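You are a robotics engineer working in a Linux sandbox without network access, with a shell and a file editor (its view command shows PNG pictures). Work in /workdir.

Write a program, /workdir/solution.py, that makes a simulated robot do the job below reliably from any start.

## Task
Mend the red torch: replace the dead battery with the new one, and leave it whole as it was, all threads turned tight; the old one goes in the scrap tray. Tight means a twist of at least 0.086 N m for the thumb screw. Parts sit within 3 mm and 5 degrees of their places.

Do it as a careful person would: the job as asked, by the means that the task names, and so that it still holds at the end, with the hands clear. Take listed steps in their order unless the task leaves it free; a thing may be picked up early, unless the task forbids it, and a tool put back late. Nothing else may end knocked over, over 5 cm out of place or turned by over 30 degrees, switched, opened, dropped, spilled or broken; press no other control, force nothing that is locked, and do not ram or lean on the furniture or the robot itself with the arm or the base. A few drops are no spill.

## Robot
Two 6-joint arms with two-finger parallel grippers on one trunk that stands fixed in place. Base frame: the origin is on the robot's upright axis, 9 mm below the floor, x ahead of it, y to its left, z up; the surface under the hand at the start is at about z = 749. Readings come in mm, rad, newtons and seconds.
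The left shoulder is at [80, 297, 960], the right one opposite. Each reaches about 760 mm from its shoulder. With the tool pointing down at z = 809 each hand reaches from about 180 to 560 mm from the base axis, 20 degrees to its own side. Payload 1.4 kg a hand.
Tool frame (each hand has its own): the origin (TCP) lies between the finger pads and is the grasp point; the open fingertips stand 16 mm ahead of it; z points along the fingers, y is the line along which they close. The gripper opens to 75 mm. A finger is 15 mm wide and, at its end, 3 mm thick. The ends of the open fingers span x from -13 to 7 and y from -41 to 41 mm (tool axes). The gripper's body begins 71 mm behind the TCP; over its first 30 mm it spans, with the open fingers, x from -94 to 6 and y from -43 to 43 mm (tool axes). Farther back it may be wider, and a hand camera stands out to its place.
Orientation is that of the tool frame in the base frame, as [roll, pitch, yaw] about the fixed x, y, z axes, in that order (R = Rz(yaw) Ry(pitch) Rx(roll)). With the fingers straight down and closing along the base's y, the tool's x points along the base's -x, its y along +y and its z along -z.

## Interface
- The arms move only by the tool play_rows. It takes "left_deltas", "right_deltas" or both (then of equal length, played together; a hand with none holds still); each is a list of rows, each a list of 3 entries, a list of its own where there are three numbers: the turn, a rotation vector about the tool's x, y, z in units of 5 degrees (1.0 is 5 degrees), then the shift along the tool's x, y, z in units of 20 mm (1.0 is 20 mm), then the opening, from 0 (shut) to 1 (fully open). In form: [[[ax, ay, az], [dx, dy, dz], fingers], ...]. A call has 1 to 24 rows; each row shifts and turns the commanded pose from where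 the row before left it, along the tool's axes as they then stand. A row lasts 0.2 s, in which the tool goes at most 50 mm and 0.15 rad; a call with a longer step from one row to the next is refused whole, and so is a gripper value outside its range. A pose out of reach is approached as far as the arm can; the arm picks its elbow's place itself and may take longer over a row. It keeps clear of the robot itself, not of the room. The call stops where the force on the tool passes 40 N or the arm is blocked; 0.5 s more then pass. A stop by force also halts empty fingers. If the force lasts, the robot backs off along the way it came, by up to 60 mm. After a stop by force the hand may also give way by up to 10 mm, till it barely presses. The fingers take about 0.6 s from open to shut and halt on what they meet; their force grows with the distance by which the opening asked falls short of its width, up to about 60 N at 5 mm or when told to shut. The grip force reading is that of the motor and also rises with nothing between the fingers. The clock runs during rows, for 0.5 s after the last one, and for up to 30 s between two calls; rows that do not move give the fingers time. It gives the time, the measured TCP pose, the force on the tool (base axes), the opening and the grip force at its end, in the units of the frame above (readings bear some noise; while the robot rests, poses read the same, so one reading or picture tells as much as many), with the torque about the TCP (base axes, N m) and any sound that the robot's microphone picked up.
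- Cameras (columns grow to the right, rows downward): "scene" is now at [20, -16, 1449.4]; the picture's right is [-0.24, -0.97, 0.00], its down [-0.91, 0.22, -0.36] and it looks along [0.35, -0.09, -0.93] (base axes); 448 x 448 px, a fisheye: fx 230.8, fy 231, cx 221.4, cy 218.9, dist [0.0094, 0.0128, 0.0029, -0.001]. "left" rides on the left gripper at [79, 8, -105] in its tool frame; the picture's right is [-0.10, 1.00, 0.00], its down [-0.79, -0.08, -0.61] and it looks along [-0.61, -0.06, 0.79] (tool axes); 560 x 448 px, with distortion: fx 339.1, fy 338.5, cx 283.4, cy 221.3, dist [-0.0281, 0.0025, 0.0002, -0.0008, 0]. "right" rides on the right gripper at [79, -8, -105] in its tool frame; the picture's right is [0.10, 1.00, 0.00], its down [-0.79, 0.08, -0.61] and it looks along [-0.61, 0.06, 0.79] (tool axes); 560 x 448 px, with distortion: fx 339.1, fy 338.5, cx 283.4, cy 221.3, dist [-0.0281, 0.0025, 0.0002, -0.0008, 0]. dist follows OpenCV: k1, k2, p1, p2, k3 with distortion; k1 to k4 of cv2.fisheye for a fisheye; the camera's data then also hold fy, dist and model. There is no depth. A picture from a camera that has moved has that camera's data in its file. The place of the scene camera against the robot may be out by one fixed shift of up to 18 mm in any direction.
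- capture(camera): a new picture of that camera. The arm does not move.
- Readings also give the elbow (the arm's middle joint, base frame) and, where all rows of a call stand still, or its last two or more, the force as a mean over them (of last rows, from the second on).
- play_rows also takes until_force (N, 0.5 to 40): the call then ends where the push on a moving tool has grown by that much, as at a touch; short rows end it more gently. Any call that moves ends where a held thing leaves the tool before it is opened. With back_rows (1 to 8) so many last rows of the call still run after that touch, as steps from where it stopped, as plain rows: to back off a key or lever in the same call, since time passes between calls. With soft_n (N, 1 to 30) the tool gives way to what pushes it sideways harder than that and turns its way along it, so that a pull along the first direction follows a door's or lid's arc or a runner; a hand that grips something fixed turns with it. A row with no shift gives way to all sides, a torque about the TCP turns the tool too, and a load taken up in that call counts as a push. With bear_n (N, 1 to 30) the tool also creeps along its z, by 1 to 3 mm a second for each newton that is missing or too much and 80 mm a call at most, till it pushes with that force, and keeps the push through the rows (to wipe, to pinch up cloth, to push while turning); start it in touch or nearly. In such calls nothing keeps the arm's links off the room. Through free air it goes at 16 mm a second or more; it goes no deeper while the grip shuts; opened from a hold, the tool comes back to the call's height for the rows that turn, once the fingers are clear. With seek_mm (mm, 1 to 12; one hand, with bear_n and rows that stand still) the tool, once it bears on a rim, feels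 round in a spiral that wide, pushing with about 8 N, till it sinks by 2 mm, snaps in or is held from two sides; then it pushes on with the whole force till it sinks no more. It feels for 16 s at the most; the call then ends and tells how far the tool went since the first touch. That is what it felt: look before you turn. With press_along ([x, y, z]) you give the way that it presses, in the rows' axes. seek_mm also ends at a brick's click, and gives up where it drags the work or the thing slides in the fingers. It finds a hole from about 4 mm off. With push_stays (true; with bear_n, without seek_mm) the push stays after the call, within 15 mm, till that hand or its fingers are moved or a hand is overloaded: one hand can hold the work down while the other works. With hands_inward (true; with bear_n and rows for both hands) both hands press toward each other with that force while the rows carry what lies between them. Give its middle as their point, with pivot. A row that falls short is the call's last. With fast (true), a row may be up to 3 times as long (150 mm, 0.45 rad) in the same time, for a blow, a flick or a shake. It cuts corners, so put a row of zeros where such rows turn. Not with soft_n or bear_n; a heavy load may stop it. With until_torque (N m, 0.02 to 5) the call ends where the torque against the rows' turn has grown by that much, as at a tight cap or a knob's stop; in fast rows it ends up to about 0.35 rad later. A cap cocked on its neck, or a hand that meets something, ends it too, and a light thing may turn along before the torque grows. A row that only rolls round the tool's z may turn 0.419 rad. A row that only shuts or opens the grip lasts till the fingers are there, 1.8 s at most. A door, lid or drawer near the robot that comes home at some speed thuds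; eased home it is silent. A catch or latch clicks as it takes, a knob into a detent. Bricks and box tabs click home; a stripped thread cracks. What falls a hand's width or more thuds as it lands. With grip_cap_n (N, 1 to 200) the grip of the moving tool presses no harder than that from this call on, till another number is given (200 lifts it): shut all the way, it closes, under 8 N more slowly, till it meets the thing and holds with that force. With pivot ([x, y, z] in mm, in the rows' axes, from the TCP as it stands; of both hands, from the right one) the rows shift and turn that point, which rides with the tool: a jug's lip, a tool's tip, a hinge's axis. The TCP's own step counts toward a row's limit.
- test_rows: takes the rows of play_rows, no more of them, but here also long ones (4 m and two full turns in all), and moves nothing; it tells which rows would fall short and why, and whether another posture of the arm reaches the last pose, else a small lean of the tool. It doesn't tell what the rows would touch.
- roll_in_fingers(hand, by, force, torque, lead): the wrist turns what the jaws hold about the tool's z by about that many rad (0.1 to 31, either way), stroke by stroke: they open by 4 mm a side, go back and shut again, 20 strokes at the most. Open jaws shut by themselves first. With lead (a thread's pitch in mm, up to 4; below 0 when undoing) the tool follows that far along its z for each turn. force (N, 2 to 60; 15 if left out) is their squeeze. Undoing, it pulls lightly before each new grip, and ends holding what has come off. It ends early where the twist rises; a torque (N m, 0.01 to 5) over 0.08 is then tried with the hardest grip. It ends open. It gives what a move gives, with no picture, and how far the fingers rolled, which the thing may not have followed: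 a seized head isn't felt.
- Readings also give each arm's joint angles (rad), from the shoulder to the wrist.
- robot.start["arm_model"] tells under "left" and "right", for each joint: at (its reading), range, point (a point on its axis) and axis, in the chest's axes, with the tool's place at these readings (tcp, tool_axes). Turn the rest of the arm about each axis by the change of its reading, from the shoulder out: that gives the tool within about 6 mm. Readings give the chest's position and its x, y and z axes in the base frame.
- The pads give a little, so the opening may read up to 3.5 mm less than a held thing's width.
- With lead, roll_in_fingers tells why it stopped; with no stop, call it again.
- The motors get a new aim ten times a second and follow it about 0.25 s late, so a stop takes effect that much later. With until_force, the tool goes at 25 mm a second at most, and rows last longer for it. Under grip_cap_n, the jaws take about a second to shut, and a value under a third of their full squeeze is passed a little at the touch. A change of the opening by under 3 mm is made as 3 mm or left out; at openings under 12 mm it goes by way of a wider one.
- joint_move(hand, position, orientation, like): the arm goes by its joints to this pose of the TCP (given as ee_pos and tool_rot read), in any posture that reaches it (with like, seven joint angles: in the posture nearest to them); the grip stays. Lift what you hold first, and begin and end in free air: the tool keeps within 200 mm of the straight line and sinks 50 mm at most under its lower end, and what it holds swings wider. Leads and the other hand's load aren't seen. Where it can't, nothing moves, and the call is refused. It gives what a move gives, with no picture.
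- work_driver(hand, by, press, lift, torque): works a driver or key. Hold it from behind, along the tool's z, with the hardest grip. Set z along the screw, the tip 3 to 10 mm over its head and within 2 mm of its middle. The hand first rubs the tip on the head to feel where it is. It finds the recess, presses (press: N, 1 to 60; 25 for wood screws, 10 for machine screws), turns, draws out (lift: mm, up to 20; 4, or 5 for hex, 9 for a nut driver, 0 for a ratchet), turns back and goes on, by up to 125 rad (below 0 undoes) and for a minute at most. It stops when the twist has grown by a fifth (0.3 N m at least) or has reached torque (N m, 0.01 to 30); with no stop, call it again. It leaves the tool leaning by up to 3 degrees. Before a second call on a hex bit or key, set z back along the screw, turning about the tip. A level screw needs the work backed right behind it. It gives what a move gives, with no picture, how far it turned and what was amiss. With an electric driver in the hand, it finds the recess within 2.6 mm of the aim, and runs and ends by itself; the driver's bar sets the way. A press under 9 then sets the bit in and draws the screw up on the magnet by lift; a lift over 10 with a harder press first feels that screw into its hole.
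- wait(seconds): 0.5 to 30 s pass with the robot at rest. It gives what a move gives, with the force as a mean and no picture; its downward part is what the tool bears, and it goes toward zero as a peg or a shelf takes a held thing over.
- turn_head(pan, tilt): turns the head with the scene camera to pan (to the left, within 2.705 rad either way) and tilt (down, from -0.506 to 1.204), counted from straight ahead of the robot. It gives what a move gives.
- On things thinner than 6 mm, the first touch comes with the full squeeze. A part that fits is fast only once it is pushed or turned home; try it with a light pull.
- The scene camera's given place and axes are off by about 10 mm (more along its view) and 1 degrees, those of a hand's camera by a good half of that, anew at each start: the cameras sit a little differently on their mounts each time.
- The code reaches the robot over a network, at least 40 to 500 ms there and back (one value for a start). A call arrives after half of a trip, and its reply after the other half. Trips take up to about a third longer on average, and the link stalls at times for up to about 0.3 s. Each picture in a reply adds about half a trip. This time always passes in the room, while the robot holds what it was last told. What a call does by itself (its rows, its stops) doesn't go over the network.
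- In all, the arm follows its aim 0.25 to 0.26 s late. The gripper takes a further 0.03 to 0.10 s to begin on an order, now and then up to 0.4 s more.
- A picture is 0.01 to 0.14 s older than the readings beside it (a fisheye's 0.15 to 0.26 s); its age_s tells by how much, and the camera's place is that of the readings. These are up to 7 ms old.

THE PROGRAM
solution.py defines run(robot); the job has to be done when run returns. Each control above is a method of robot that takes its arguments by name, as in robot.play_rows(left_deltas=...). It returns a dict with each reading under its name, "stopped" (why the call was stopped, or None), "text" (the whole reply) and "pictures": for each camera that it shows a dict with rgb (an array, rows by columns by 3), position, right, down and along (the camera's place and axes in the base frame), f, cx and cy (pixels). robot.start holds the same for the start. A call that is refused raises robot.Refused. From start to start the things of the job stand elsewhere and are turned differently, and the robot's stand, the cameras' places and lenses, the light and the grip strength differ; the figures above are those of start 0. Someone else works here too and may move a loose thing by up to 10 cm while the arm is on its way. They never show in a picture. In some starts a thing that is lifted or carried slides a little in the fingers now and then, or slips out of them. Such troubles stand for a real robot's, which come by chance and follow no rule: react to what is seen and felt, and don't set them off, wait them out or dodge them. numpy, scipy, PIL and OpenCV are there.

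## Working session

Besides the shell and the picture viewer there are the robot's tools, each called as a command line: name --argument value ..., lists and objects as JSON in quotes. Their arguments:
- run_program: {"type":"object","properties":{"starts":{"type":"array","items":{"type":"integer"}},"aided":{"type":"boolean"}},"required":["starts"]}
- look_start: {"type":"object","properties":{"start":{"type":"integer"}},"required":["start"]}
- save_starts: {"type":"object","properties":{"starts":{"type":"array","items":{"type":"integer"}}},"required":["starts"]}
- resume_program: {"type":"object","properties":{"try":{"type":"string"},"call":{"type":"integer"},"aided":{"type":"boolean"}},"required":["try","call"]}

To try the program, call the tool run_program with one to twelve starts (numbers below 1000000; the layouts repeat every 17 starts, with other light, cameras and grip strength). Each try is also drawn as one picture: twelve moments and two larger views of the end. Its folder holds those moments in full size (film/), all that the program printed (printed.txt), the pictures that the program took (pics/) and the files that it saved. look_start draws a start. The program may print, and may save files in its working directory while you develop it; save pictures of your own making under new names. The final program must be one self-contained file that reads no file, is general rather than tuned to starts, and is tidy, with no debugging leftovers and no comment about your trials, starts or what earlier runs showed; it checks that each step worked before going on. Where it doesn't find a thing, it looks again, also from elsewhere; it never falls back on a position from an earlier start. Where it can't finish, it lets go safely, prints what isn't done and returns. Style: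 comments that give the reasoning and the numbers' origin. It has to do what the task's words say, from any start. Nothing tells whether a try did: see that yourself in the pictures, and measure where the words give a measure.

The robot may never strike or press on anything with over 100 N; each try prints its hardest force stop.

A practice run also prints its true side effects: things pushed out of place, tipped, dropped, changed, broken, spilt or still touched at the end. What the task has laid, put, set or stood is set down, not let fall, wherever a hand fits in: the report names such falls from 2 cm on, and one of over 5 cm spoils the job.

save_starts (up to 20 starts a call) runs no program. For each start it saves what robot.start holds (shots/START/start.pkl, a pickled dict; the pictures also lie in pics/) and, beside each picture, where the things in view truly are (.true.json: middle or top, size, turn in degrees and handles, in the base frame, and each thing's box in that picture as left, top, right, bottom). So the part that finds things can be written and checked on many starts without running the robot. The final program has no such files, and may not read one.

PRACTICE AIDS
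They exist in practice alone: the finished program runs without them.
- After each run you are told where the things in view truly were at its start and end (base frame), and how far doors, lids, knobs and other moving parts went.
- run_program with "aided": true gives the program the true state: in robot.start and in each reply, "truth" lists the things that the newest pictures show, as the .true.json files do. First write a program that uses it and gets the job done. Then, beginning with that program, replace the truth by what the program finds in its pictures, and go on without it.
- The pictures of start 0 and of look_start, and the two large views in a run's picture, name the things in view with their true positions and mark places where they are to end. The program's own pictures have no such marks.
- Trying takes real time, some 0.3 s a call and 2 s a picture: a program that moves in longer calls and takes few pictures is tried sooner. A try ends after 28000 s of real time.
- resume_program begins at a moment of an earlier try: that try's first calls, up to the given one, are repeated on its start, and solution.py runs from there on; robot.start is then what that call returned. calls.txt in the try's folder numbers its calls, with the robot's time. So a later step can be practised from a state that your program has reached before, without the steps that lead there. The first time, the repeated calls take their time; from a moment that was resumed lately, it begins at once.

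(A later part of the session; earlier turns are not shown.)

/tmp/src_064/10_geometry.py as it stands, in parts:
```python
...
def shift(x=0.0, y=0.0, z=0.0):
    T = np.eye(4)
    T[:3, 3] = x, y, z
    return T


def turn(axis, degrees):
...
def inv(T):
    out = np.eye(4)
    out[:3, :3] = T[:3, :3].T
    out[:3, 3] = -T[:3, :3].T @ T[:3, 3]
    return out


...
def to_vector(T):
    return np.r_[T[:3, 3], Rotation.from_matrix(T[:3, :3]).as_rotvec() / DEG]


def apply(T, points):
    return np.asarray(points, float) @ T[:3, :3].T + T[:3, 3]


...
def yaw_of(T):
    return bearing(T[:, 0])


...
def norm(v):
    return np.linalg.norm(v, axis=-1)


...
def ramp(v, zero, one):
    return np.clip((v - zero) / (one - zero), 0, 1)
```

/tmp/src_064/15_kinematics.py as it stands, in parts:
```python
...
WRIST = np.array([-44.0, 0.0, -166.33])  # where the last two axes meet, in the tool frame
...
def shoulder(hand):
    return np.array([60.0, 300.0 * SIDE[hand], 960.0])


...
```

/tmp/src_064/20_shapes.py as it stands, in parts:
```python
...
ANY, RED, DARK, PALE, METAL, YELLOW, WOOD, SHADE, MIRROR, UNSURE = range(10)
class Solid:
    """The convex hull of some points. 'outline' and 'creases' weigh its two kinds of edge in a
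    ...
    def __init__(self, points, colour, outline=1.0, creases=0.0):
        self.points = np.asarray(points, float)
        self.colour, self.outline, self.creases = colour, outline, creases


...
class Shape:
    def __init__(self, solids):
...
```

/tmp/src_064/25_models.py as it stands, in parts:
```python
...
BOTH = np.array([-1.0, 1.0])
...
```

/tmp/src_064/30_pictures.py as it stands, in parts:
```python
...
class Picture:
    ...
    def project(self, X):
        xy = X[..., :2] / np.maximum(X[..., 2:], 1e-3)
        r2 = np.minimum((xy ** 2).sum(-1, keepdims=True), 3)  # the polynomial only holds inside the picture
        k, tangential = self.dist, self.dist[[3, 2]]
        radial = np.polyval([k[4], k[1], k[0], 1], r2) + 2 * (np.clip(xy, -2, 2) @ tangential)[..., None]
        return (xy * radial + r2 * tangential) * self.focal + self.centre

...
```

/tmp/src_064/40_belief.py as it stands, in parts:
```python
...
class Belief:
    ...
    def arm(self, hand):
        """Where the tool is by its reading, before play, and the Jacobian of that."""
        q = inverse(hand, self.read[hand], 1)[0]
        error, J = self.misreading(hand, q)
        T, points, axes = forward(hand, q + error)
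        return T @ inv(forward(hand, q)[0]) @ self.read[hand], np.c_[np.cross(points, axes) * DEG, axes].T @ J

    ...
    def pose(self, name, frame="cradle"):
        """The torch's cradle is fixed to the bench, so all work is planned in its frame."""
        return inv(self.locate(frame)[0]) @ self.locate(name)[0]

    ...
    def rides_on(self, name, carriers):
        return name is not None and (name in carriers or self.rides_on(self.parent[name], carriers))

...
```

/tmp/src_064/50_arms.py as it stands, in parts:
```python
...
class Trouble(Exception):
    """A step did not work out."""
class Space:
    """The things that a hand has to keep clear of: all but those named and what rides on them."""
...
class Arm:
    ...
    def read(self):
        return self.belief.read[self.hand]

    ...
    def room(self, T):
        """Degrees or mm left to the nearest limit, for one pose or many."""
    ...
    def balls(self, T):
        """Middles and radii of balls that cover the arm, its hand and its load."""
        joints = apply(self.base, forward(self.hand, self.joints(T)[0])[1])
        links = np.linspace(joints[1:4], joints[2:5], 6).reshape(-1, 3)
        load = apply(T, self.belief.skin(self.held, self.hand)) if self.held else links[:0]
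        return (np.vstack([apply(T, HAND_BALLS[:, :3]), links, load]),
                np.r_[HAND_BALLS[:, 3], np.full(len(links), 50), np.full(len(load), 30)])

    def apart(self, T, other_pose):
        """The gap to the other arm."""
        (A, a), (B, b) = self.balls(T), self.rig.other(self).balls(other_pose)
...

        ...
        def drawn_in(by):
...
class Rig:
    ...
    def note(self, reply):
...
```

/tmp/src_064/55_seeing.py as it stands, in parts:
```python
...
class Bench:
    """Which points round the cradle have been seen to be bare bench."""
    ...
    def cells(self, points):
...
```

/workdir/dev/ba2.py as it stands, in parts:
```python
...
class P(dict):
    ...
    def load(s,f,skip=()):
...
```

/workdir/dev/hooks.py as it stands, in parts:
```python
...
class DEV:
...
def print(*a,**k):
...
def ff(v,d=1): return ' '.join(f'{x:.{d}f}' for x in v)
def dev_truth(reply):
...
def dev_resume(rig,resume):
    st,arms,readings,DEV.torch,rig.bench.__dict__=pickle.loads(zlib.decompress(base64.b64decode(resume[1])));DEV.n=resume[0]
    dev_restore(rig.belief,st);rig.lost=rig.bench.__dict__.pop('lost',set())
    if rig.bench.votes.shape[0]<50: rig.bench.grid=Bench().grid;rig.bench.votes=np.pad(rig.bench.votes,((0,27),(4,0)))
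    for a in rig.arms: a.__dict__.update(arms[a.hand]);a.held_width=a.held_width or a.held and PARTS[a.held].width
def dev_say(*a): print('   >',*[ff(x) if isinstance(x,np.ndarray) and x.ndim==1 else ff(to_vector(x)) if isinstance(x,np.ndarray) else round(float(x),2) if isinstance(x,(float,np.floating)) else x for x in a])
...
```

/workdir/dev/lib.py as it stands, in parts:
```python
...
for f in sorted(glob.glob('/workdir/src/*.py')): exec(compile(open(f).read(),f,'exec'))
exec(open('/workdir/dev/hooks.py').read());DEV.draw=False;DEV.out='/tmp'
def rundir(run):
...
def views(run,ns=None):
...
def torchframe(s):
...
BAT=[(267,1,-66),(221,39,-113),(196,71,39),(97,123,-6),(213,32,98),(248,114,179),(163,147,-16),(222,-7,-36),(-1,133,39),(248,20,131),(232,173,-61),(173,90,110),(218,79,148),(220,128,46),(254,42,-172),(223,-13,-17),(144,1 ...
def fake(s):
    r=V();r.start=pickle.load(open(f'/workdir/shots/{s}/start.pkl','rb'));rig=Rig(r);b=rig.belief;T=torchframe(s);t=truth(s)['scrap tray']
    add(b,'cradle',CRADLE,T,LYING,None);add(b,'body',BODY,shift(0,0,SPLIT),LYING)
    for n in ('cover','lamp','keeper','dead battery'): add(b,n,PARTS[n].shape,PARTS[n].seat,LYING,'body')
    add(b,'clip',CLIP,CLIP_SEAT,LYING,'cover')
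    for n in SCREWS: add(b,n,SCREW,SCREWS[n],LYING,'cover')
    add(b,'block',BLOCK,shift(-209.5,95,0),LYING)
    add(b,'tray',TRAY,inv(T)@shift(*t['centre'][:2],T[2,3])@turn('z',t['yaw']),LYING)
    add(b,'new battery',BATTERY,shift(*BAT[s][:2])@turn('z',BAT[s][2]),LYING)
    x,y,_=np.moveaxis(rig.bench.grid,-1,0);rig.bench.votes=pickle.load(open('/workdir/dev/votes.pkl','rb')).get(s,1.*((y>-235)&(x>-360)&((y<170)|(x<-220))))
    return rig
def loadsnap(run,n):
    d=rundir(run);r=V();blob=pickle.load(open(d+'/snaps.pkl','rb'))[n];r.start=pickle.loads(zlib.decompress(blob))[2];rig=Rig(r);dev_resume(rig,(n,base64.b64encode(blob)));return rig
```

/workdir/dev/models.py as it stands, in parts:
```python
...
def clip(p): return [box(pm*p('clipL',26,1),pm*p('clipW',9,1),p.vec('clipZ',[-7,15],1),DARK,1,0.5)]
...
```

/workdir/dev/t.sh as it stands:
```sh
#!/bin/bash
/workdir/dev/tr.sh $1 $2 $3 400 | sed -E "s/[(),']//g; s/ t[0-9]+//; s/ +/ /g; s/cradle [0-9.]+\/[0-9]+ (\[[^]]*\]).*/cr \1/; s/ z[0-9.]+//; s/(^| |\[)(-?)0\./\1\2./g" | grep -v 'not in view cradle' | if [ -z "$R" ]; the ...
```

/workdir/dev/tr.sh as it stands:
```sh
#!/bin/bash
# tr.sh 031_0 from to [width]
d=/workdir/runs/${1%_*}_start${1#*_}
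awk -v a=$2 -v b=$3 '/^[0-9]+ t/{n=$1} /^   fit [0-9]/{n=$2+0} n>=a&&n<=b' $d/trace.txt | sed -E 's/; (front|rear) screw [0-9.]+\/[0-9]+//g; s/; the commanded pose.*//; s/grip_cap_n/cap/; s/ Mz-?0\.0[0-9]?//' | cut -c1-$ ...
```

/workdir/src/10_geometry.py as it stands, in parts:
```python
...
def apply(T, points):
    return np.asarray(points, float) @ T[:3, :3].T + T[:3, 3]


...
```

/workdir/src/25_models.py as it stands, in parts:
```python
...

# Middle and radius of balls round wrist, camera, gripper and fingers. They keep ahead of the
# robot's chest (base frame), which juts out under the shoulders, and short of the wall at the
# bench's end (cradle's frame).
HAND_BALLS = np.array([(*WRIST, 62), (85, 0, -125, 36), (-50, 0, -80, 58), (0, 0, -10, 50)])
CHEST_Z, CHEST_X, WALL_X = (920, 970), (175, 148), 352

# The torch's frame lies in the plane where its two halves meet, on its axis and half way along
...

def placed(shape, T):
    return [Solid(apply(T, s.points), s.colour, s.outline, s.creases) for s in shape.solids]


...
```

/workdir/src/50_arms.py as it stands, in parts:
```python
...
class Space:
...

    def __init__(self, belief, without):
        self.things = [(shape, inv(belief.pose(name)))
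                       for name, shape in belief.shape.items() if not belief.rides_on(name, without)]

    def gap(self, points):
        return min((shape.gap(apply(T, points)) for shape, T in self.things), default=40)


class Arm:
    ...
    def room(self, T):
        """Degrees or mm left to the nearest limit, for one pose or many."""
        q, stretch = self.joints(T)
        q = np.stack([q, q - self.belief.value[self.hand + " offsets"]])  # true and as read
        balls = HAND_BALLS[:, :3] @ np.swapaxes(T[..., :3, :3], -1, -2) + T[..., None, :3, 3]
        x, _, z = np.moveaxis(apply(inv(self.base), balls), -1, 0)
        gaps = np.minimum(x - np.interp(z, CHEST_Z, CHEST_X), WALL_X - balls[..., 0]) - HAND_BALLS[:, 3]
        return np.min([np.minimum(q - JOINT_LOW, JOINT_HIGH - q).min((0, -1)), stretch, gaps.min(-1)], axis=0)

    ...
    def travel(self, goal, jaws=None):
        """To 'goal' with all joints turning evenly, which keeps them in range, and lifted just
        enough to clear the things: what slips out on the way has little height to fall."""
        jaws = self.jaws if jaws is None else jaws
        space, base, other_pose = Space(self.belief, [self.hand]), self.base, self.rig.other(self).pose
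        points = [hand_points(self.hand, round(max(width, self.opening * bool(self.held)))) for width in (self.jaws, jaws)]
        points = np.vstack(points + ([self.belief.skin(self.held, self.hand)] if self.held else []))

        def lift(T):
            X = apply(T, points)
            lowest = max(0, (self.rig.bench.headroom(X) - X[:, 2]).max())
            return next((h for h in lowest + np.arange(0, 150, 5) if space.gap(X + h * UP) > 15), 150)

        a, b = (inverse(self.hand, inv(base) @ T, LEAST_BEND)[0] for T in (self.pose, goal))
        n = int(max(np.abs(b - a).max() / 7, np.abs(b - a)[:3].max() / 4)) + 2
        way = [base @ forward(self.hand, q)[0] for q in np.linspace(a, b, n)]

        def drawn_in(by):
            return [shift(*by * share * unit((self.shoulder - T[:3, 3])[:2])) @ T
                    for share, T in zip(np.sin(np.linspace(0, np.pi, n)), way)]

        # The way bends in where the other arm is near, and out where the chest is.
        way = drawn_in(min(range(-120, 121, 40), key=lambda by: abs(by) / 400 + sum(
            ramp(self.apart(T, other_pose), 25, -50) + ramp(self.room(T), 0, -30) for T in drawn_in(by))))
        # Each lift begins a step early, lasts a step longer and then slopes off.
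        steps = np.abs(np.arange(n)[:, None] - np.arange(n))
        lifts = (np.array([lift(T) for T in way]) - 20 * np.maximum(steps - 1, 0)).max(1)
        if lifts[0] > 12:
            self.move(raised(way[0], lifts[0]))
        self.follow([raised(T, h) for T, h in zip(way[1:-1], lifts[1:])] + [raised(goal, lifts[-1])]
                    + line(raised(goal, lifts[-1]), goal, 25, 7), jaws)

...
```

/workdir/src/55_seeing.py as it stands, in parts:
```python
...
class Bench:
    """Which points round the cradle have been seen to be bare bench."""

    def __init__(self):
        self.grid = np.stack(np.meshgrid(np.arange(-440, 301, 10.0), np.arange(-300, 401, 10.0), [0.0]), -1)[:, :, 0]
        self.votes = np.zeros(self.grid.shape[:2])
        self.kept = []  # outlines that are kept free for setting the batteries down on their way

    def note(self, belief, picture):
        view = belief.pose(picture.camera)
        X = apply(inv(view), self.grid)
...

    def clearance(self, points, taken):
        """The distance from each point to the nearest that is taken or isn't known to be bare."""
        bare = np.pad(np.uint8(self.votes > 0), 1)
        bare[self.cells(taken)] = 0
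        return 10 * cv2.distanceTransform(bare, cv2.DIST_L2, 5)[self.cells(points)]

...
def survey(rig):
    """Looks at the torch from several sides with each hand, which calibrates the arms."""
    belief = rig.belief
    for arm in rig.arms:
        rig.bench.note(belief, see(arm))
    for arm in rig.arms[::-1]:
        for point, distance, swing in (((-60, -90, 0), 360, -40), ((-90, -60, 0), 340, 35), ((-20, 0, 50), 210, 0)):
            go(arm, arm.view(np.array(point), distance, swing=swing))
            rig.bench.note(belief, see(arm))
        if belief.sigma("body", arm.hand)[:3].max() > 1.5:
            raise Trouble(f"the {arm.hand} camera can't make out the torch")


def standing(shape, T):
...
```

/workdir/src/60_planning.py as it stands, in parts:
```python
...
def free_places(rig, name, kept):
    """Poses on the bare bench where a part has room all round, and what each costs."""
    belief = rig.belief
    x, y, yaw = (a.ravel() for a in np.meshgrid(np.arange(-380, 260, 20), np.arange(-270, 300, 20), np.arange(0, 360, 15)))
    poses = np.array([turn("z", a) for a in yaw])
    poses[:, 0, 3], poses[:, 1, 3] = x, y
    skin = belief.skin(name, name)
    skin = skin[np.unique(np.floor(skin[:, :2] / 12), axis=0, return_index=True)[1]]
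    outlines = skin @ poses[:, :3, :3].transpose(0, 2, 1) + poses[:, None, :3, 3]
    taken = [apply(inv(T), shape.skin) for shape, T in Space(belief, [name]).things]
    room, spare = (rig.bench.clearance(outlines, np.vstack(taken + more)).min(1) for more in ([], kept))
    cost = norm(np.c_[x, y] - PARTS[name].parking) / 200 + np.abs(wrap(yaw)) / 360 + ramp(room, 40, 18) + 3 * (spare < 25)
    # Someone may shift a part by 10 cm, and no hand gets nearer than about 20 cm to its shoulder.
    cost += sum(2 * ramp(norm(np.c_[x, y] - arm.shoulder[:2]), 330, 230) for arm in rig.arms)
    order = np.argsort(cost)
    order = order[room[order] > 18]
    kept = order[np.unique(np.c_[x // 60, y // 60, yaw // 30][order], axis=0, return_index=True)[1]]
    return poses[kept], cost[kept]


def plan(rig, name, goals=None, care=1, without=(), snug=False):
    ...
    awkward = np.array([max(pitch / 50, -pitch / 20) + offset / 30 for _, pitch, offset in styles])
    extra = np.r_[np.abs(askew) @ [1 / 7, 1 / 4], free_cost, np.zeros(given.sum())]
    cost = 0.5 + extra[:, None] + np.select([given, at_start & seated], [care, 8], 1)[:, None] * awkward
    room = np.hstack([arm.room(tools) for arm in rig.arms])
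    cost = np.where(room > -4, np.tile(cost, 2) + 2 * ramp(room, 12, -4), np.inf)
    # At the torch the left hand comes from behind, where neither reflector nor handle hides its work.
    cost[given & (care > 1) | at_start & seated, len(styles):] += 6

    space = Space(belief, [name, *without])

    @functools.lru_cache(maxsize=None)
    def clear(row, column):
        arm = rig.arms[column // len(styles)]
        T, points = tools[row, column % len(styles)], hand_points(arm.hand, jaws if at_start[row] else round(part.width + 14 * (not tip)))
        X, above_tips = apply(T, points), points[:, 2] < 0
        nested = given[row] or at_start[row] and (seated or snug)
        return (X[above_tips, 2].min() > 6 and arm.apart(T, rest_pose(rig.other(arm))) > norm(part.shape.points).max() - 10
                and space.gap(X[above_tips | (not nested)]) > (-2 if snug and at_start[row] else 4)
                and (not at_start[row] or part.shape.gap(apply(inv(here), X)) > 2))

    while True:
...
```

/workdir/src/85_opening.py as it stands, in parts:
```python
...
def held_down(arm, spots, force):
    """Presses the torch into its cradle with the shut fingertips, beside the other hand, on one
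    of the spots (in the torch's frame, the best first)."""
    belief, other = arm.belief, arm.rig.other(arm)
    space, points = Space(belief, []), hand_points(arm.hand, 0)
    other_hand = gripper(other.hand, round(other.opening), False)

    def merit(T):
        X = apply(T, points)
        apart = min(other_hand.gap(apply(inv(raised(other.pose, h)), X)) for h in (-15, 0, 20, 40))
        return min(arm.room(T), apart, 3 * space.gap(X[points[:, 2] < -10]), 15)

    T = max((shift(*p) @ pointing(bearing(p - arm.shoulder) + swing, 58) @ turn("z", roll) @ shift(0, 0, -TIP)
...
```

View /tmp/lv2.png

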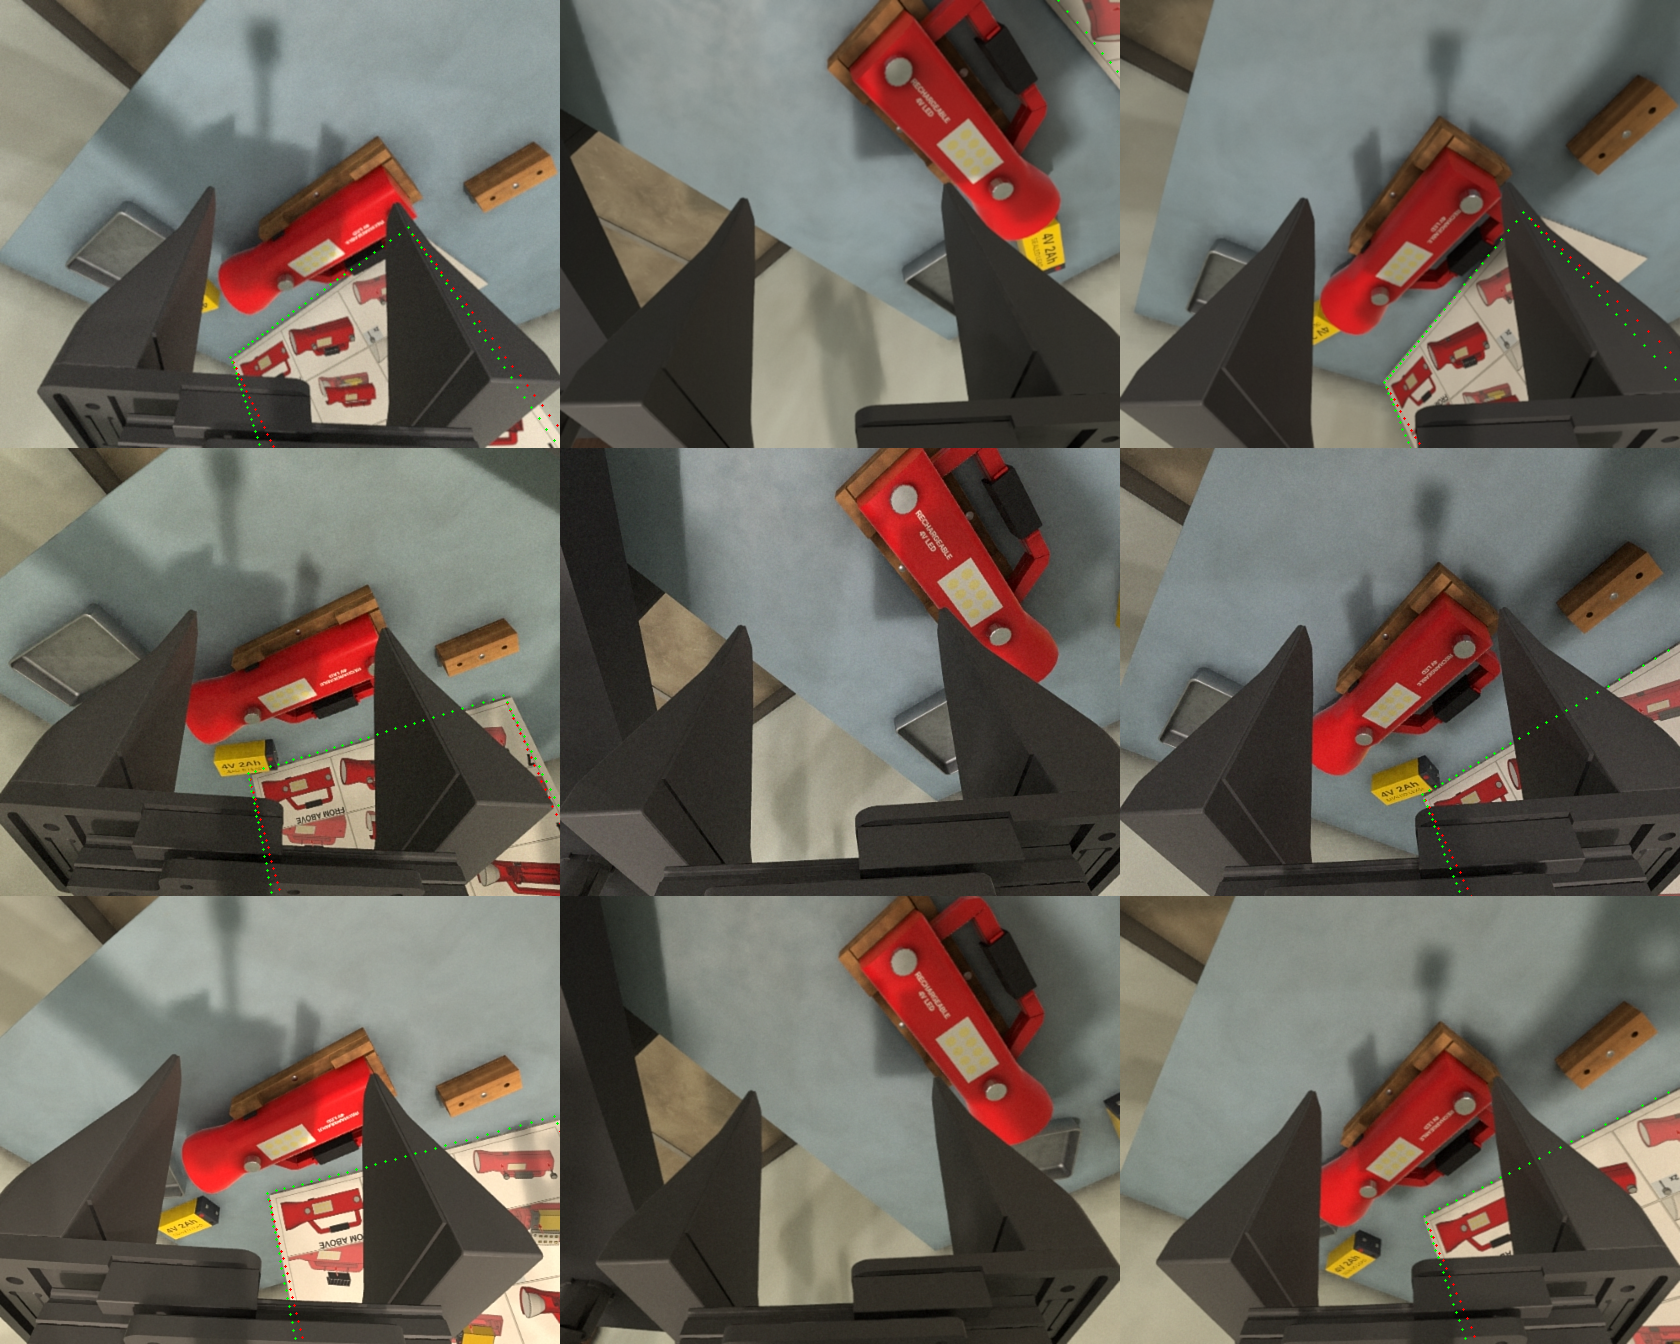

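```bash
cd /workdir && dev/t.sh 064_117 466 520 170; cat dev/ed.py; cat dev/clip.py; sed -n '/^class Edges/,/^class Match/p' src/30*
```

```text
466 L2 tip[16.3 -.4 44.3] push[.6 .1 -.9] o55.5 g31 
 > down .52
467 L3 tip[16.2 -.6 43.3] push[.2 .2 -3.0] o55.5 g31 
468 L1 tip[16.5 -.9 44.6] push[.2 .3 -.3] o55.5 g31 
469 L2 tip[16.7 -.9 44.1] push[.2 .1 -.2] o69.6 g0 
470 L2 tip[15.5 -.1 87.1] push[.1 -.0 .5] o69.6 g0 
 fit 471l .90 cr [.5 -.5 .0 -.1 -.0 -.1]
 fit 471l .94 cover .94/360 [-.1 .1 .1 .0 .0 .0]
 > off seat cover True -.7 -.4 1.2 -.6 .4 .1
== SNAP 471 11 cover back 911 s
 > plan clip left 0 8 0 0 0 24 -22 63 -0
472 L4 tip[-22.6 61.2 85.0] push[-.0 .1 .8] o39.6 g0 
 fit 473l .72 cr [.9 -.6 -.0 -.0 -.1 -.0]
474 L2 tip[-23.0 61.1 57.0] push[.2 -.1 .6] o29.6 g0 
 fit 475l .74 cr [.3 -.1 -.2 .0 -.1 -.0]
476 L1 tip[-22.8 62.1 57.8] push[.3 -.1 .4] o29.6 g0 
477 L2 tip[-21.1 61.1 44.8] push[.3 .2 -.8] o29.6 g0 
478 L1 tip[-22.0 62.2 42.2] push[.2 .1 .0] o29.6 g0 
479 L2 cap=30 tip[-22.1 62.2 40.2] push[-.2 -.2 .7] o17.5 g31 
 > hold 15 -28.5 -20.6 77.2 12.2 153.2 84.9
480 R16 tip[-37.2 -65.5 145.9] push[.0 -.2 .5] o0.0 g36 
 fit 481r .85 cr [-1.4 -2.5 -3.3 -.5 .4 -.4]
482 R4 tip[-27.4 -9.5 81.1] push[.0 1.8 -1.1] o0.0 g36 
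 fit 483r .64 cr [-1.5 .2 -.1 -.1 .2 -.1]
484 R1 tip[-26.4 -7.9 75.4] push[-.1 .0 .2] o0.0 g36 
485 R8 tip[-27.4 -13.3 62.2] push[-.2 3.3 -13.3] Mz-0.13 o0.0 g36 
486 L4 tip[-26.6 61.5 40.8] push[-.4 .1 -.9] o17.5 g31 
487 L7 tip[-17.7 61.0 41.4] push[.3 .4 -1.4] o17.5 g30 
488 L5 tip[-20.5 62.5 41.2] push[-.3 .1 -1.0] o17.5 g31 
489 L2 tip[-20.6 61.2 40.7] push[-.4 .1 -.8] o17.5 g31 
490 L3 tip[-20.7 62.2 40.2] push[-.1 .3 -5.4] o17.5 g30 
491 L2 tip[-20.2 61.9 41.6] push[-.1 -.0 -.3] o17.5 g31 
492 L2 tip[-19.7 61.8 41.5] push[-.1 -.1 -.3] o31.5 g0 
493 L2 tip[-22.1 63.0 70.0] push[-.2 -.2 .1] o31.5 g0 
494 L2 tip[-21.7 63.3 71.5] push[-.1 -.1 -.3] o7.0 g0 
 fit 495l .60 cr [.0 .6 -.4 .1 .1 -.1]
496 L1 tip[-20.5 62.3 65.7] push[-.4 -.1 -.3] o7.0 g0 
497 L1 tip[-21.4 62.8 65.2] push[-.0 -.0 -.3] o7.0 g0 
498 L7 tip[-25.8 58.9 50.9] push[.2 .6 -5.8] o6.9 g0 
499 L4 tip[-33.7 59.1 47.6] push[.7 .2 -9.2] o7.0 g0 
500 L4 tip[-33.4 59.4 44.9] push[.3 .0 -12.3] o6.9 g0 
501 L4 tip[-33.5 58.7 43.6] push[.3 .1 -16.1] o6.9 g0 
502 L4 tip[-34.1 58.8 42.0] push[-.1 -.0 -20.6] Mz0.13 o6.9 g0 
503 L4 tip[-35.5 57.7 39.9] push[-.6 -.1 -24.9] o6.9 g0 
504 L8 tip[-27.9 62.7 61.1] push[.9 .1 -.0] o7.0 g0 
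505 R4 tip[-24.7 -6.2 80.9] push[.3 -.9 -.1] o0.0 g36 
506 R4 tip[-36.4 -63.4 146.5] push[.3 -3.0 1.2] o0.0 g36 
507 L2 tip[-22.2 62.4 92.6] push[.1 .1 -.2] o50.3 g0 
 true case cover 15.0 15.1 60.0 yaw 0 tilt 0 40 80
 true grip clip 3.6 62.5 48.0 yaw -1 tilt 2 36 60
 fit 508l .73 cr [-.1 -.7 .2 -.1 -.0 -.1]
 fit 508l .45 NO clip .45/122 [.3 .0 .3 .1 -.1 -.1]
 > off seat clip False 1.7 -.5 2.7 -.4 -.6 -.4
Trying to snap the handles clip on: the clip doesnt snap on.
 > at fit_clip
== SNAP 508 trouble 1150 s
509 L2 tip[-23.0 62.5 93.0] push[.2 .2 -.3] o58.3 g0 
510 L2 tip[-25.1 63.6 140.6] push[.0 -.2 .7] o58.3 g0 
 > slid 14.76
511 R16 tip[155.6 -483.3 225.0] push[-.0 .2 -.3] o74.5 g0 
512 L6 tip[-.5 -.2 92.6] push[.1 .2 -.5] o75.0 g0 
 fit 513l .74 cr [-.1 -1.1 .0 -.0 -.0 .0]
514 L2 tip[-.5 -.5 71.3] push[-.1 -.1 -.1] o75.0 g0 
515 L4 tip[-.7 .4 31.0] push[.4 .1 -.2] o75.0 g0 
516 L2 cap=55 tip[-1.4 .5 28.1] push[-.4 -.1 1.0] o55.7 g52 
517 L1 tip[-3.1 -.8 31.3] push[.1 .0 1.0] o55.7 g52 
518 L2 tip[-12.8 -.6 28.9] push[-.4 .1 1.1] o55.7 g52 
519 L1 tip[-13.3 -.3 28.4] push[-.2 .0 .6] o55.7 g52 
520 L2 tip[-18.6 .4 28.4] push[-3.1 .1 .6] o55.7 g52 
def sub(f,a,b):
    import glob
    f=glob.glob(f'/workdir/src/{f}*')[0] if f[0].isdigit() else f
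    s=open(f).read();assert s.count(a)==1,(f,a,s.count(a));open(f,'w').write(s.replace(a,b))
def func(f,name,new):
    """replace a def (top level or method) by new text"""
    import glob,ast
    f=glob.glob(f'/workdir/src/{f}*')[0];s=open(f).read();L=s.split('\n')
    n=[n for n in ast.walk(ast.parse(s)) if isinstance(n,(ast.FunctionDef,ast.ClassDef)) and n.name==name];assert len(n)==1,(name,len(n));n=n[0]
    a=min([n.lineno]+[d.lineno for d in n.decorator_list])
    L[a-1:n.end_lineno]=new.strip('\n').split('\n') if new else []
    import re
    open(f,'w').write(re.sub(r'\n{4,}','\n\n\n','\n'.join(L)))
exec(open('/workdir/dev/lib.py').read())
for run in sys.argv[1:]:
    last=None;out=[]
    for n,k,o in pickle.load(open(rundir(run)+'/log.pkl','rb')):
        t={t['name']:t for t in o.get('truth') or [] if 'centre' in t}
        if n=='capture' and 'grip clip' in t and 'case cover' in t:
            c=t['case cover'];T=shift(*c['centre'])@turn('z',c['yaw'])@shift(0,-14.5,-19.4);p=apply(inv(T),t['grip clip']['centre'])-[-36,62,2.5]
            if last is None or norm(p-last)>3: out.append(f"{o['n']}: {ff(p,0)} t{t['grip clip']['tilt']}/{c['tilt']}");last=p
    print(run,' | '.join(out))
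class Edges:
    """Points along the edges of one shape that a picture should show, and the picture's edges
    near each of them. 'scene' holds all that may hide them, the shape itself included."""

    SIDE = 2.5  # px from an edge to where its blur has died out

    def __init__(self, picture, shape, T, scene, spacing=4.0):
        self.picture = picture
        i, j, face_a, face_b, solid = shape.edges.T
        facing = shape.planes[:, :3] @ inv(T)[:3, 3] + shape.planes[:, 3] > 0
        sharp = (shape.planes[face_a, :3] * shape.planes[face_b, :3]).sum(1) < 0.75
        weight = np.where(facing[face_a] != facing[face_b], shape.outline[solid],
                          shape.creases[solid] * (facing[face_a] & sharp))
        corners = apply(T, shape.points)
        weight = weight * (corners[i, 2] > 15) * (corners[j, 2] > 15)
        length = np.minimum(norm(picture.project(corners[i]) - picture.project(corners[j])), 900)
        ends = np.cumsum(length * (weight > 0))
        along = np.arange(spacing / 2, ends[-1], spacing)
        e = np.searchsorted(ends, along)
        share = ((ends[e] - along) / length[e])[:, None]
        points = shape.points[i[e]] * share + shape.points[j[e]] * (1 - share)
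        X = apply(T, points)
        pixels = picture.project(X)
        tangent = unit(picture.project(X + 0.1 * unit(corners[j[e]] - corners[i[e]])) - pixels)
        across = np.c_[-tangent[:, 1], tangent[:, 0]]
        outward = (shape.planes[face_a[e], :3] + shape.planes[face_b[e], :3]) @ T[:3, :3].T
        across *= np.where(((picture.project(X + 0.1 * outward) - pixels) * across).sum(1) < 0, -1, 1)[:, None]
        keep = np.flatnonzero(picture.shows(pixels))

        # Four rays across each edge tell whether it is hidden and what lies on its two sides.
        steps = np.array([-self.SIDE, -0.3, 0.3, self.SIDE])[:, None, None]
        rays = picture.rays((pixels[keep] + steps * across[keep]).reshape(-1, 2))
        distance, colour, normal = (a.reshape(4, len(keep), *a.shape[1:]) for a in cast(scene, rays))
        own = norm(X[keep])
        same_face = (normal[1] * normal[2]).sum(1) > 0.75
        slack = 1 + 0.004 * own / (np.abs((normal[1:3] * unit(X[keep])).sum(-1)) + 0.01)
        good = ((distance[1:3] > own - slack).all(0) & (colour[1] == shape.colour[solid[e[keep]]])
                & (colour[0] == colour[1]) & (colour[2] == colour[3]) & (colour[2] != UNSURE)
                & ~((colour[1] == colour[2]) & same_face & (distance[2] < own + 6)))
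        keep = keep[good]
        self.inner, self.outer = colour[1, good], colour[2, good]
        self.points, self.pixels, self.across = points[keep], pixels[keep], across[keep]
        # Between two faces of one colour an edge shows only by its shading.
        self.weight = weight[e[keep]] * np.where(self.inner == self.outer, 0.4, 1)
        self.source = i[e[keep]], j[e[keep]], share[keep]  #DEV

    def __len__(self):
        return len(self.points)

    def match(self, poses):
        """The mean agreement of the picture with these edges at each of many poses."""
        picture, out = self.picture, []
        for part in np.array_split(poses, 1 + len(poses) * len(self) // 200000):
            pixels = picture.project(self.points @ part[:, :3, :3].transpose(0, 2, 1) + part[:, None, :3, 3])
            (u0, v0), (u1, v1) = (
                np.moveaxis(np.clip(np.rint(pixels + s * self.across), 0, picture.size - 1).astype(int), -1, 0)
                for s in (-self.SIDE, self.SIDE))
            fit = edge_fit(self.inner, self.outer, picture.rgb[v0, u0], picture.rgb[v1, u1],
                           picture.fits[self.inner, v0, u0], picture.fits[self.outer, v1, u1],
                           picture.fits[self.inner, v1, u1])
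            out.append(fit @ self.weight / (self.weight.sum() + 1e-9))
        return np.concatenate(out)

    def search(self, reach):
        """Keeps the best four picture edges within 'reach' px of each point."""
        self.offsets = self.scores = np.zeros((len(self), 4))
        if not len(self):
            return self
        steps = np.arange(-reach - 3, reach + 3.1, 0.5)
        line = self.pixels[:, None] + steps[:, None] * self.across[:, None]
        tangent = (self.across[:, ::-1] * [1, -1])[:, None]
        rgb = sum(self.picture.sample(line + t * tangent) for t in (-1.2, 0, 1.2)) / 3
        slope = np.zeros(rgb.shape[:2])
        slope[:, 2:-2] = norm(rgb[:, 4:] - rgb[:, :-4])
        fits, rows = Picture.colour_fits(rgb), np.arange(len(self))
        inner, outer = fits[self.inner, rows], fits[self.outer, rows]
        before, here, after = slope[:, 4:-6], slope[:, 5:-5], slope[:, 6:-4]
        score = edge_fit(self.inner[:, None], self.outer[:, None], rgb[:, :-10], rgb[:, 10:],
                         inner[:, :-10], outer[:, 10:], inner[:, 10:])
        # A real edge has most of its step within 2 px; a shadow's or a highlight's is softer.
        score *= ramp(here / (norm(rgb[:, 10:] - rgb[:, :-10]) + 1e-6), 0.38, 0.5)
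        score *= (here > before) & (here >= after)
        peak = steps[5:-5] + 0.25 * np.clip((after - before) / (2 * here - before - after + 1e-9), -1, 1)
        best = np.argsort(-score * (1 - 0.5 * np.abs(steps[5:-5]) / reach), axis=1)[:, :4]
        self.offsets, self.scores = peak[rows[:, None], best], score[rows[:, None], best]
        return self

    def residuals(self, T, width):
        """For the shape at T: each point's distance in px from its likeliest picture edge, how
        far that edge is trusted, and how the distance changes with T @ from_vector(v)."""
        X = apply(T, self.points)
        pixels = self.picture.project(X)
        misses = ((pixels - self.pixels) * self.across).sum(1)[:, None] - self.offsets
        trust = self.scores / (1 + (misses / width) ** 2) ** 2
        rows, best = np.arange(len(self)), trust.argmax(1)
        gradient = np.stack([((self.picture.project(X + 0.01 * axis) - pixels) * self.across).sum(1) * 100
                             for axis in T[:3, :3].T], axis=1)
        return misses[rows, best], trust[rows, best], np.c_[gradient, np.cross(self.points, gradient) * DEG]

    def agreement(self, T):
        """The share of the points that have a fitting picture edge within 1.2 px."""
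        miss, trust, _ = self.residuals(T, 2.0)
        return float(self.weight @ ((np.abs(miss) < 1.2) & (trust > 0.12)) / (self.weight.sum() + 1e-9))


class Match:
```

```bash
cd /workdir && cat > /tmp/e.py <<'E'
from dev.ed import *
sub('25','''# Middle and radius of balls round wrist, camera, gripper and fingers. They keep ahead of the
# robot's chest (base frame), which juts out under the shoulders, and short of the wall at the
# bench's end (cradle's frame).
HAND_BALLS = np.array([(*WRIST, 62), (85, 0, -125, 36), (-50, 0, -80, 58), (0, 0, -10, 50)])
CHEST_Z, CHEST_X, WALL_X = (920, 970), (175, 148), 352
''','''# Middle and radius of balls round wrist, camera, gripper and fingers. They keep ahead of the
# robot's chest (base frame) and short of the wall at the bench's end (cradle's frame). The last
# number is how much more each needs beside the beam that carries the shoulders.
HAND_BALLS = np.array([(*WRIST, 62, 0), (85, 0, -125, 36, 25), (-50, 0, -80, 58, 25), (0, 0, -10, 50, 25)])
CHEST_X, BEAM_TOP, WALL_X = 148, 920, 352
''')
sub('25','''

def placed(shape, T):''','''# An A3 sheet that leans back on a prop, from the middle of its foot line, with 8 mm to spare.
LEAFLET = Shape([Solid([(x, y, z) for x in 218 * BOTH for y, z in ((-8, 0), (130, 275), (200, 0))], PALE)])


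def placed(shape, T):''')
sub('50','''    def __init__(self, belief, without):
        self.things = [(shape, inv(belief.pose(name)))
                       for name, shape in belief.shape.items() if not belief.rides_on(name, without)]

    def gap(self, points):
        return min((shape.gap(apply(T, points)) for shape, T in self.things), default=40)
''','''    def __init__(self, rig, without):
        self.things = [(shape, inv(rig.belief.pose(name)))
                       for name, shape in rig.belief.shape.items() if not rig.belief.rides_on(name, without)]
        self.things += [(LEAFLET, inv(T)) for T in rig.bench.leaflets]

    def gap(self, points):
        return min((shape.gap(apply(T, points)) for shape, T in self.things), default=40)
''')
sub('50','''        gaps = np.minimum(x - np.interp(z, CHEST_Z, CHEST_X), WALL_X - balls[..., 0]) - HAND_BALLS[:, 3]
''','''        gaps = np.min([x - CHEST_X - HAND_BALLS[:, 4] * ramp(z, BEAM_TOP + 50, BEAM_TOP), WALL_X - balls[..., 0],
                       self.rig.bench.from_leaflets(balls)], axis=0) - HAND_BALLS[:, 3]
''')
sub('50','Space(self.belief, [self.hand])','Space(self.rig, [self.hand])')
sub('50','''        # The way bends in where the other arm is near, and out where the chest is.
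        way = drawn_in(min(range(-120, 121, 40), key=lambda by: abs(by) / 400 + sum(
            ramp(self.apart(T, other_pose), 25, -50) + ramp(self.room(T), 0, -30) for T in drawn_in(by))))
''','''        def danger(T):
            return (ramp(self.apart(T, other_pose), 25, -50) + ramp(self.room(T), 0, -30)
                    + ramp(self.rig.bench.from_leaflets(apply(T, points)).min(), 30, -30))

        # The way bends in where the other arm or a leaflet is near, and out where the chest is.
        way = drawn_in(min(range(-120, 121, 40), key=lambda by: abs(by) / 400 + sum(map(danger, drawn_in(by)))))
''')
sub('55','''    """Which points round the cradle have been seen to be bare bench."""
''','''    """Which points round the cradle have been seen to be bare bench, and where leaflets stand on it."""
''')
sub('55','''        self.kept = []  # outlines''','''        self.leaflets = []
        self.kept = []  # outlines''')
sub('55','''    def clearance(self, points, taken):''','''    def find_leaflets(self):
        """A leaflet shows as a long straight edge behind the torch, with bare bench before it and
        beside its corners. The bench has room for two."""
        poses = np.array([shift(x, y) @ turn("z", yaw) for x in range(-620, 261, 10) for y in range(90, 330, 6)
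                          for yaw in range(-24, 25, 3)])
        marks = np.array(list(itertools.product(range(-245, 246, 10), range(-25, 46, 10), [0])))
        signs = np.where((np.abs(marks[:, 0]) < 210) & (marks[:, 1] > 0), -1, 1)
        votes = np.pad(np.clip(self.votes, -2, 2) / 2, 1)
        scores = np.concatenate([votes[self.cells(apply(some, marks))] @ signs for some in np.array_split(poses, 50)])
        self.leaflets = []
        while scores.max() > 60 and len(self.leaflets) < 2:  # a corner alone scores about 80, a whole edge 300
            self.leaflets.append(poses[scores.argmax()])
            scores[np.abs(poses - self.leaflets[-1])[:, 0, 3] < 420] = 0

    def from_leaflets(self, points):
        """A lower bound on each point's distance from the nearest leaflet."""
        gaps = np.full(points.shape[:-1], np.inf)
        for T in self.leaflets:
            gaps = np.minimum(gaps, (apply(inv(T), points) @ LEAFLET.planes[:, :3].T + LEAFLET.planes[:, 3]).max(-1))
        return gaps

    def clearance(self, points, taken):''')
sub('10','''    return np.asarray(points, float) @ T[:3, :3].T + T[:3, 3]
''','''    """Points moved by one pose, or a list of points moved by each of many poses."""
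    return np.asarray(points, float) @ np.swapaxes(T[..., :3, :3], -1, -2) + (T[..., None, :3, 3] if T.ndim > 2 else T[:3, 3])
''')
sub('50','''        balls = HAND_BALLS[:, :3] @ np.swapaxes(T[..., :3, :3], -1, -2) + T[..., None, :3, 3]
''','''        balls = apply(T, HAND_BALLS[:, :3])
''')
sub('60','''    outlines = skin @ poses[:, :3, :3].transpose(0, 2, 1) + poses[:, None, :3, 3]
    taken = [apply(inv(T), shape.skin) for shape, T in Space(belief, [name]).things]
''','''    outlines = apply(poses, skin)
    taken = [apply(inv(T), shape.skin) for shape, T in Space(rig, [name]).things]
''')
sub('60','Space(belief, [name, *without])','Space(rig, [name, *without])')
sub('85','Space(belief, [])','Space(arm.rig, [])')
sub('55','''            raise Trouble(f"the {arm.hand} camera can't make out the torch")
''','''            raise Trouble(f"the {arm.hand} camera can't make out the torch")
        rig.bench.find_leaflets()
''')
E
PYTHONPATH=. python3 /tmp/e.py; grep -n 'Space(' src/*.py dev/*.py | grep -v 'rig'
cat > /tmp/lv3.py <<'E'
exec(open('/workdir/dev/lib.py').read())
import multiprocessing
def one(d):
    run=d.split('/')[-1].replace('start','');S=pickle.load(open(d+'/snaps.pkl','rb'));n=min(S)
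    if n>80: return
    B=Bench();st=pickle.loads(zlib.decompress(S[n]))[4]
    B.votes=st['votes']
    if B.votes.shape[0]<50:
        B=Bench()
        for v in views(run,range(3,30))[:8]: B.note(v.b,v.pic)
    L=pickle.load(open(d+'/log.pkl','rb'));DEV.truth={};DEV.torch=None;lf={}
    for _,_,o in L[:40]:
        dev_truth(o)
        for t in o.get('truth') or []:
            if 'leaflet' in t['name']: lf[tuple(t['centre'])]=t
    t0=time.time();B.find_leaflets()
    return f"{run} true "+' | '.join(sorted(ff(to_vector(inv(DEV.torch)@shift(*t['centre'])@turn('z',t['yaw'])@shift(0,-96.5))[[0,1,5]],0) for t in lf.values()))+'  found '+' | '.join(ff(to_vector(T)[[0,1,5]],0) for T in B.leaflets)+f' {time.time()-t0:.1f}s'
with multiprocessing.Pool(2) as p: print('\n'.join(filter(None,p.map(one,sorted(glob.glob('/workdir/runs/06[34]_*')+glob.glob('/workdir/runs/058_*'))))))
E
OMP_NUM_THREADS=1 python3 /tmp/lv3.py
```

```text
dev/park.py:18:            if Space(b,[name]).gap(X)<8 or X[:,1].min()<-235: continue
dev/t.py:6:        print(o['n'],ff(T[:3,3],0),round(yaw_of(T)),round(lean_of(T)),'gap',round(Space(b,['left']).gap(X)))
058_10 true -76 170 -5  found -70 168 -6 1.2s
058_11 true -582 262 0 | -61 225 5  found -60 228 6 | -580 264 0 1.1s
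058_12 true -584 256 0 | 114 235 1  found 100 234 0 | -580 270 0 1.0s
058_13 true -586 253 0 | 63 233 4  found 70 234 3 | -490 270 3 1.1s
058_2 true -583 261 0 | 29 183 -10  found 30 186 -9 | -530 204 24 1.2s
058_3 true -585 255 0 | 60 226 1  found 60 222 0 | -580 264 0 1.1s
058_5 true -92 187 -11  found -80 186 -9 | -570 246 3 1.0s
058_6 true -581 261 0 | -62 236 -4  found -80 240 -3 | -550 258 3 1.1s
063_0 true -586 254 0 | 16 222 -6  found 10 222 -6 | -580 264 0 1.1s
063_1 true -585 256 0 | -75 212 3  found -70 210 3 | -580 252 0 1.1s
063_10 true -76 170 -5  found -90 174 -6 | -570 204 3 1.1s
063_11 true -582 262 0 | -61 225 5  found -50 228 6 | -580 264 0 1.0s
063_13 true -586 253 0 | 63 233 4  found 70 234 3 | -490 270 3 1.1s
063_14 true -582 259 0 | 103 177 15  found 100 180 15 | -580 264 0 1.0s
063_15 true -584 257 0 | 117 139 10  found 120 144 9 | -540 210 24 1.1s
063_3 true -585 255 0 | 60 226 1  found 60 222 0 | -580 270 0 1.1s
064_104 true -583 261 0 | 29 183 -10  found 30 186 -9 | -580 270 0 1.1s
064_106 true -583 259 0 | 116 234 4  found 100 234 3 1.3s
064_107 true -586 254 0 | -93 188 -11  found -90 192 -12 | -580 264 0 1.2s
064_109 true -25 192 -12 | -581 262 0  found -30 198 -12 | -520 264 0 1.1s
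064_110 true -586 254 0 | 2 223 -3  found 10 228 -3 1.1s
064_111 true -584 256 0 | 0 207 14  found 0 210 12 1.1s
064_114 true -584 256 0 | 114 235 1  found 100 234 0 | -580 270 0 1.0s
064_117 true -584 257 0 | 117 139 10  found 110 138 12 | -580 270 0 1.0s
064_118 true -34 217 -4 | -583 260 0  found -50 222 -3 | -580 264 0 1.1s
```

save_starts --starts '[204,205,206,207,208,209,210,211,212,213,214,215,216,217,218,219,220]'

```text
shots/204: start.pkl, pics/000_scene.true.json, pics/000_right.true.json, pics/000_left.true.json
shots/205: start.pkl, pics/000_scene.true.json, pics/000_right.true.json, pics/000_left.true.json
shots/206: start.pkl, pics/000_scene.true.json, pics/000_right.true.json, pics/000_left.true.json
shots/207: start.pkl, pics/000_scene.true.json, pics/000_right.true.json, pics/000_left.true.json
shots/208: start.pkl, pics/000_scene.true.json, pics/000_right.true.json, pics/000_left.true.json
shots/209: start.pkl, pics/000_scene.true.json, pics/000_right.true.json, pics/000_left.true.json
shots/210: start.pkl, pics/000_scene.true.json, pics/000_right.true.json, pics/000_left.true.json
shots/211: start.pkl, pics/000_scene.true.json, pics/000_right.true.json, pics/000_left.true.json
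shots/212: start.pkl, pics/000_scene.true.json, pics/000_right.true.json, pics/000_left.true.json
shots/213: start.pkl, pics/000_scene.true.json, pics/000_right.true.json, pics/000_left.true.json
shots/214: start.pkl, pics/000_scene.true.json, pics/000_right.true.json, pics/000_left.true.json
shots/215: start.pkl, pics/000_scene.true.json, pics/000_right.true.json, pics/000_left.true.json
shots/216: start.pkl, pics/000_scene.true.json, pics/000_right.true.json, pics/000_left.true.json
shots/217: start.pkl, pics/000_scene.true.json, pics/000_right.true.json, pics/000_left.true.json
shots/218: start.pkl, pics/000_scene.true.json, pics/000_right.true.json, pics/000_left.true.json
shots/219: start.pkl, pics/000_scene.true.json, pics/000_right.true.json, pics/000_left.true.json
shots/220: start.pkl, pics/000_scene.true.json, pics/000_right.true.json, pics/000_left.true.json
```

```bash
cd /workdir && cat > /tmp/e.py <<'E'
from dev.ed import *
sub('25','''with 8 mm to spare.
LEAFLET = Shape([Solid([(x, y, z) for x in 218 * BOTH''','''with some to spare.
LEAFLET = Shape([Solid([(x, y, z) for x in 225 * BOTH''')
sub('60','np.arange(-270, 300, 20)','np.arange(-270, 180, 20)')
sub('60','''    # Someone may shift a part by 10 cm, and no hand gets nearer than about 20 cm to its shoulder.
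''','''    # Someone may shift a part by 10 cm, toward a leaflet or a shoulder, to which no hand gets nearer than 20 cm.
    cost += 2 * ramp(rig.bench.from_leaflets(outlines).min(1), 110, 20)
''')
sub('60','''                and space.gap(X[above_tips | (not nested)]) > (-2 if snug and at_start[row] else 4)
''','''                and space.gap(X[above_tips | (not nested)]) > (-2 if snug and at_start[row] else 4)
                and space.gap(X[points[:, 2] < -70]) > (4 if snug else 12)
''')
sub('/workdir/dev/lib.py','''shift(*BAT[s][:2])@turn('z',BAT[s][2])''','''shift(*BAT[s%17][:2])@turn('z',BAT[s%17][2])''')
sub('/workdir/dev/lib.py','''.get(s,1.*((y>-235)&(x>-360)&((y<170)|(x<-220))))''','''[s%17];rig.bench.find_leaflets()
    for n in ('tray','new battery'): m=norm(rig.bench.grid-b.pose(n)[:3,3])<norm(b.shape[n].points).max()+25;rig.bench.votes[m]=np.maximum(rig.bench.votes[m],0)''')
sub('/workdir/dev/hooks.py','''    for a in rig.arms: a.__dict__.update''','''    if not hasattr(rig.bench,'leaflets'): rig.bench.find_leaflets()
    for a in rig.arms: a.__dict__.update''')
sub('/workdir/dev/park.py','Space(b,','Space(rig,')
E
PYTHONPATH=. python3 /tmp/e.py; python3 - <<'E'
exec(open('/workdir/dev/lib.py').read())
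V_=pickle.load(open('/workdir/dev/votes.pkl','rb'));S=pickle.load(open(rundir('064_118')+'/snaps.pkl','rb'));V_[16]=pickle.loads(zlib.decompress(S[min(S)]))[4]['votes'];pickle.dump(V_,open('/workdir/dev/votes.pkl','wb'))
for k in range(17):
    r=[]
    for s in (k,170+k,204+k):
        try: T=inv(torchframe(s));r.append(ff([*apply(T,shoulder('left'))[:2],yaw_of(T),-T[2,3]],0))
        except Exception as e: r.append(repr(e)[:30])
    print(k,' | '.join(r))
E
```

```text
0 -346 -197 51 749 | -396 -147 51 733 | -396 -147 51 741
1 -372 -195 47 732 | -372 -195 47 731 | -372 -195 47 736
2 -481 -103 41 744 | -481 -103 41 740 | -481 -103 41 738
3 -392 -154 42 746 | -392 -154 42 747 | -392 -154 42 743
4 -468 -131 46 742 | -468 -131 46 738 | -468 -131 46 746
5 -330 -114 40 736 | -330 -114 40 734 | -330 -114 40 735
6 -476 -106 47 737 | -376 -106 47 734 | -376 -106 47 736
7 -421 -84 45 744 | -421 -84 45 730 | -419 -91 46 736
8 -351 -91 44 738 | -351 -91 44 737 | -351 -91 44 734
9 -367 -124 51 731 | -416 -274 51 749 | -416 -174 51 744
10 -426 -334 84 740 | -326 -104 39 737 | -426 -334 84 744
11 -388 -207 50 735 | -388 -207 50 744 | -387 -207 50 736
12 -468 -132 46 740 | -468 -132 46 738 | -468 -132 46 741
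13 -465 -94 42 730 | -465 -94 42 750 | -465 -94 42 744
14 -424 -130 42 739 | -374 -80 42 731 | -374 -80 42 730
15 -494 -83 39 735 | -494 -83 39 746 | -494 -83 39 738
16 -401 -106 38 743 | -401 -106 38 744 | -404 -334 83 747
```

```bash
cd /workdir && python3 - <<'E'
exec(open('/workdir/dev/lib.py').read())
ims=[]
for run in ('064_117','064_118','064_107','063_0'):
  for v in views(run,[2,4,7,9,11,14])[2:]:
    x,y=np.meshgrid(np.arange(100,600,2.5),np.arange(-300,-900,-2.5));X=apply(inv(v.b.pose(v.pic.camera)),np.stack([x,y,0*x+9-v.b.value['cradle'][2,3]],-1));u=v.pic.project(X).astype(np.float32);u[(norm(X[...,:2])>1.3*X[...,2])]=-9
    im=cv2.remap(v.raw[...,::-1].copy(),u[...,0],u[...,1],1);im[::4,100]=(0,0,255);im[::4,120]=(0,255,0);ims.append(im)
ims=[i for i in ims if (i>0).mean()>.25][:12];ims+=[0*ims[0]]*(12-len(ims))
cv2.imwrite('/tmp/w.png',np.vstack([np.hstack(ims[k:k+6]) for k in (0,6)]))
E
```

```text
(no output)
```

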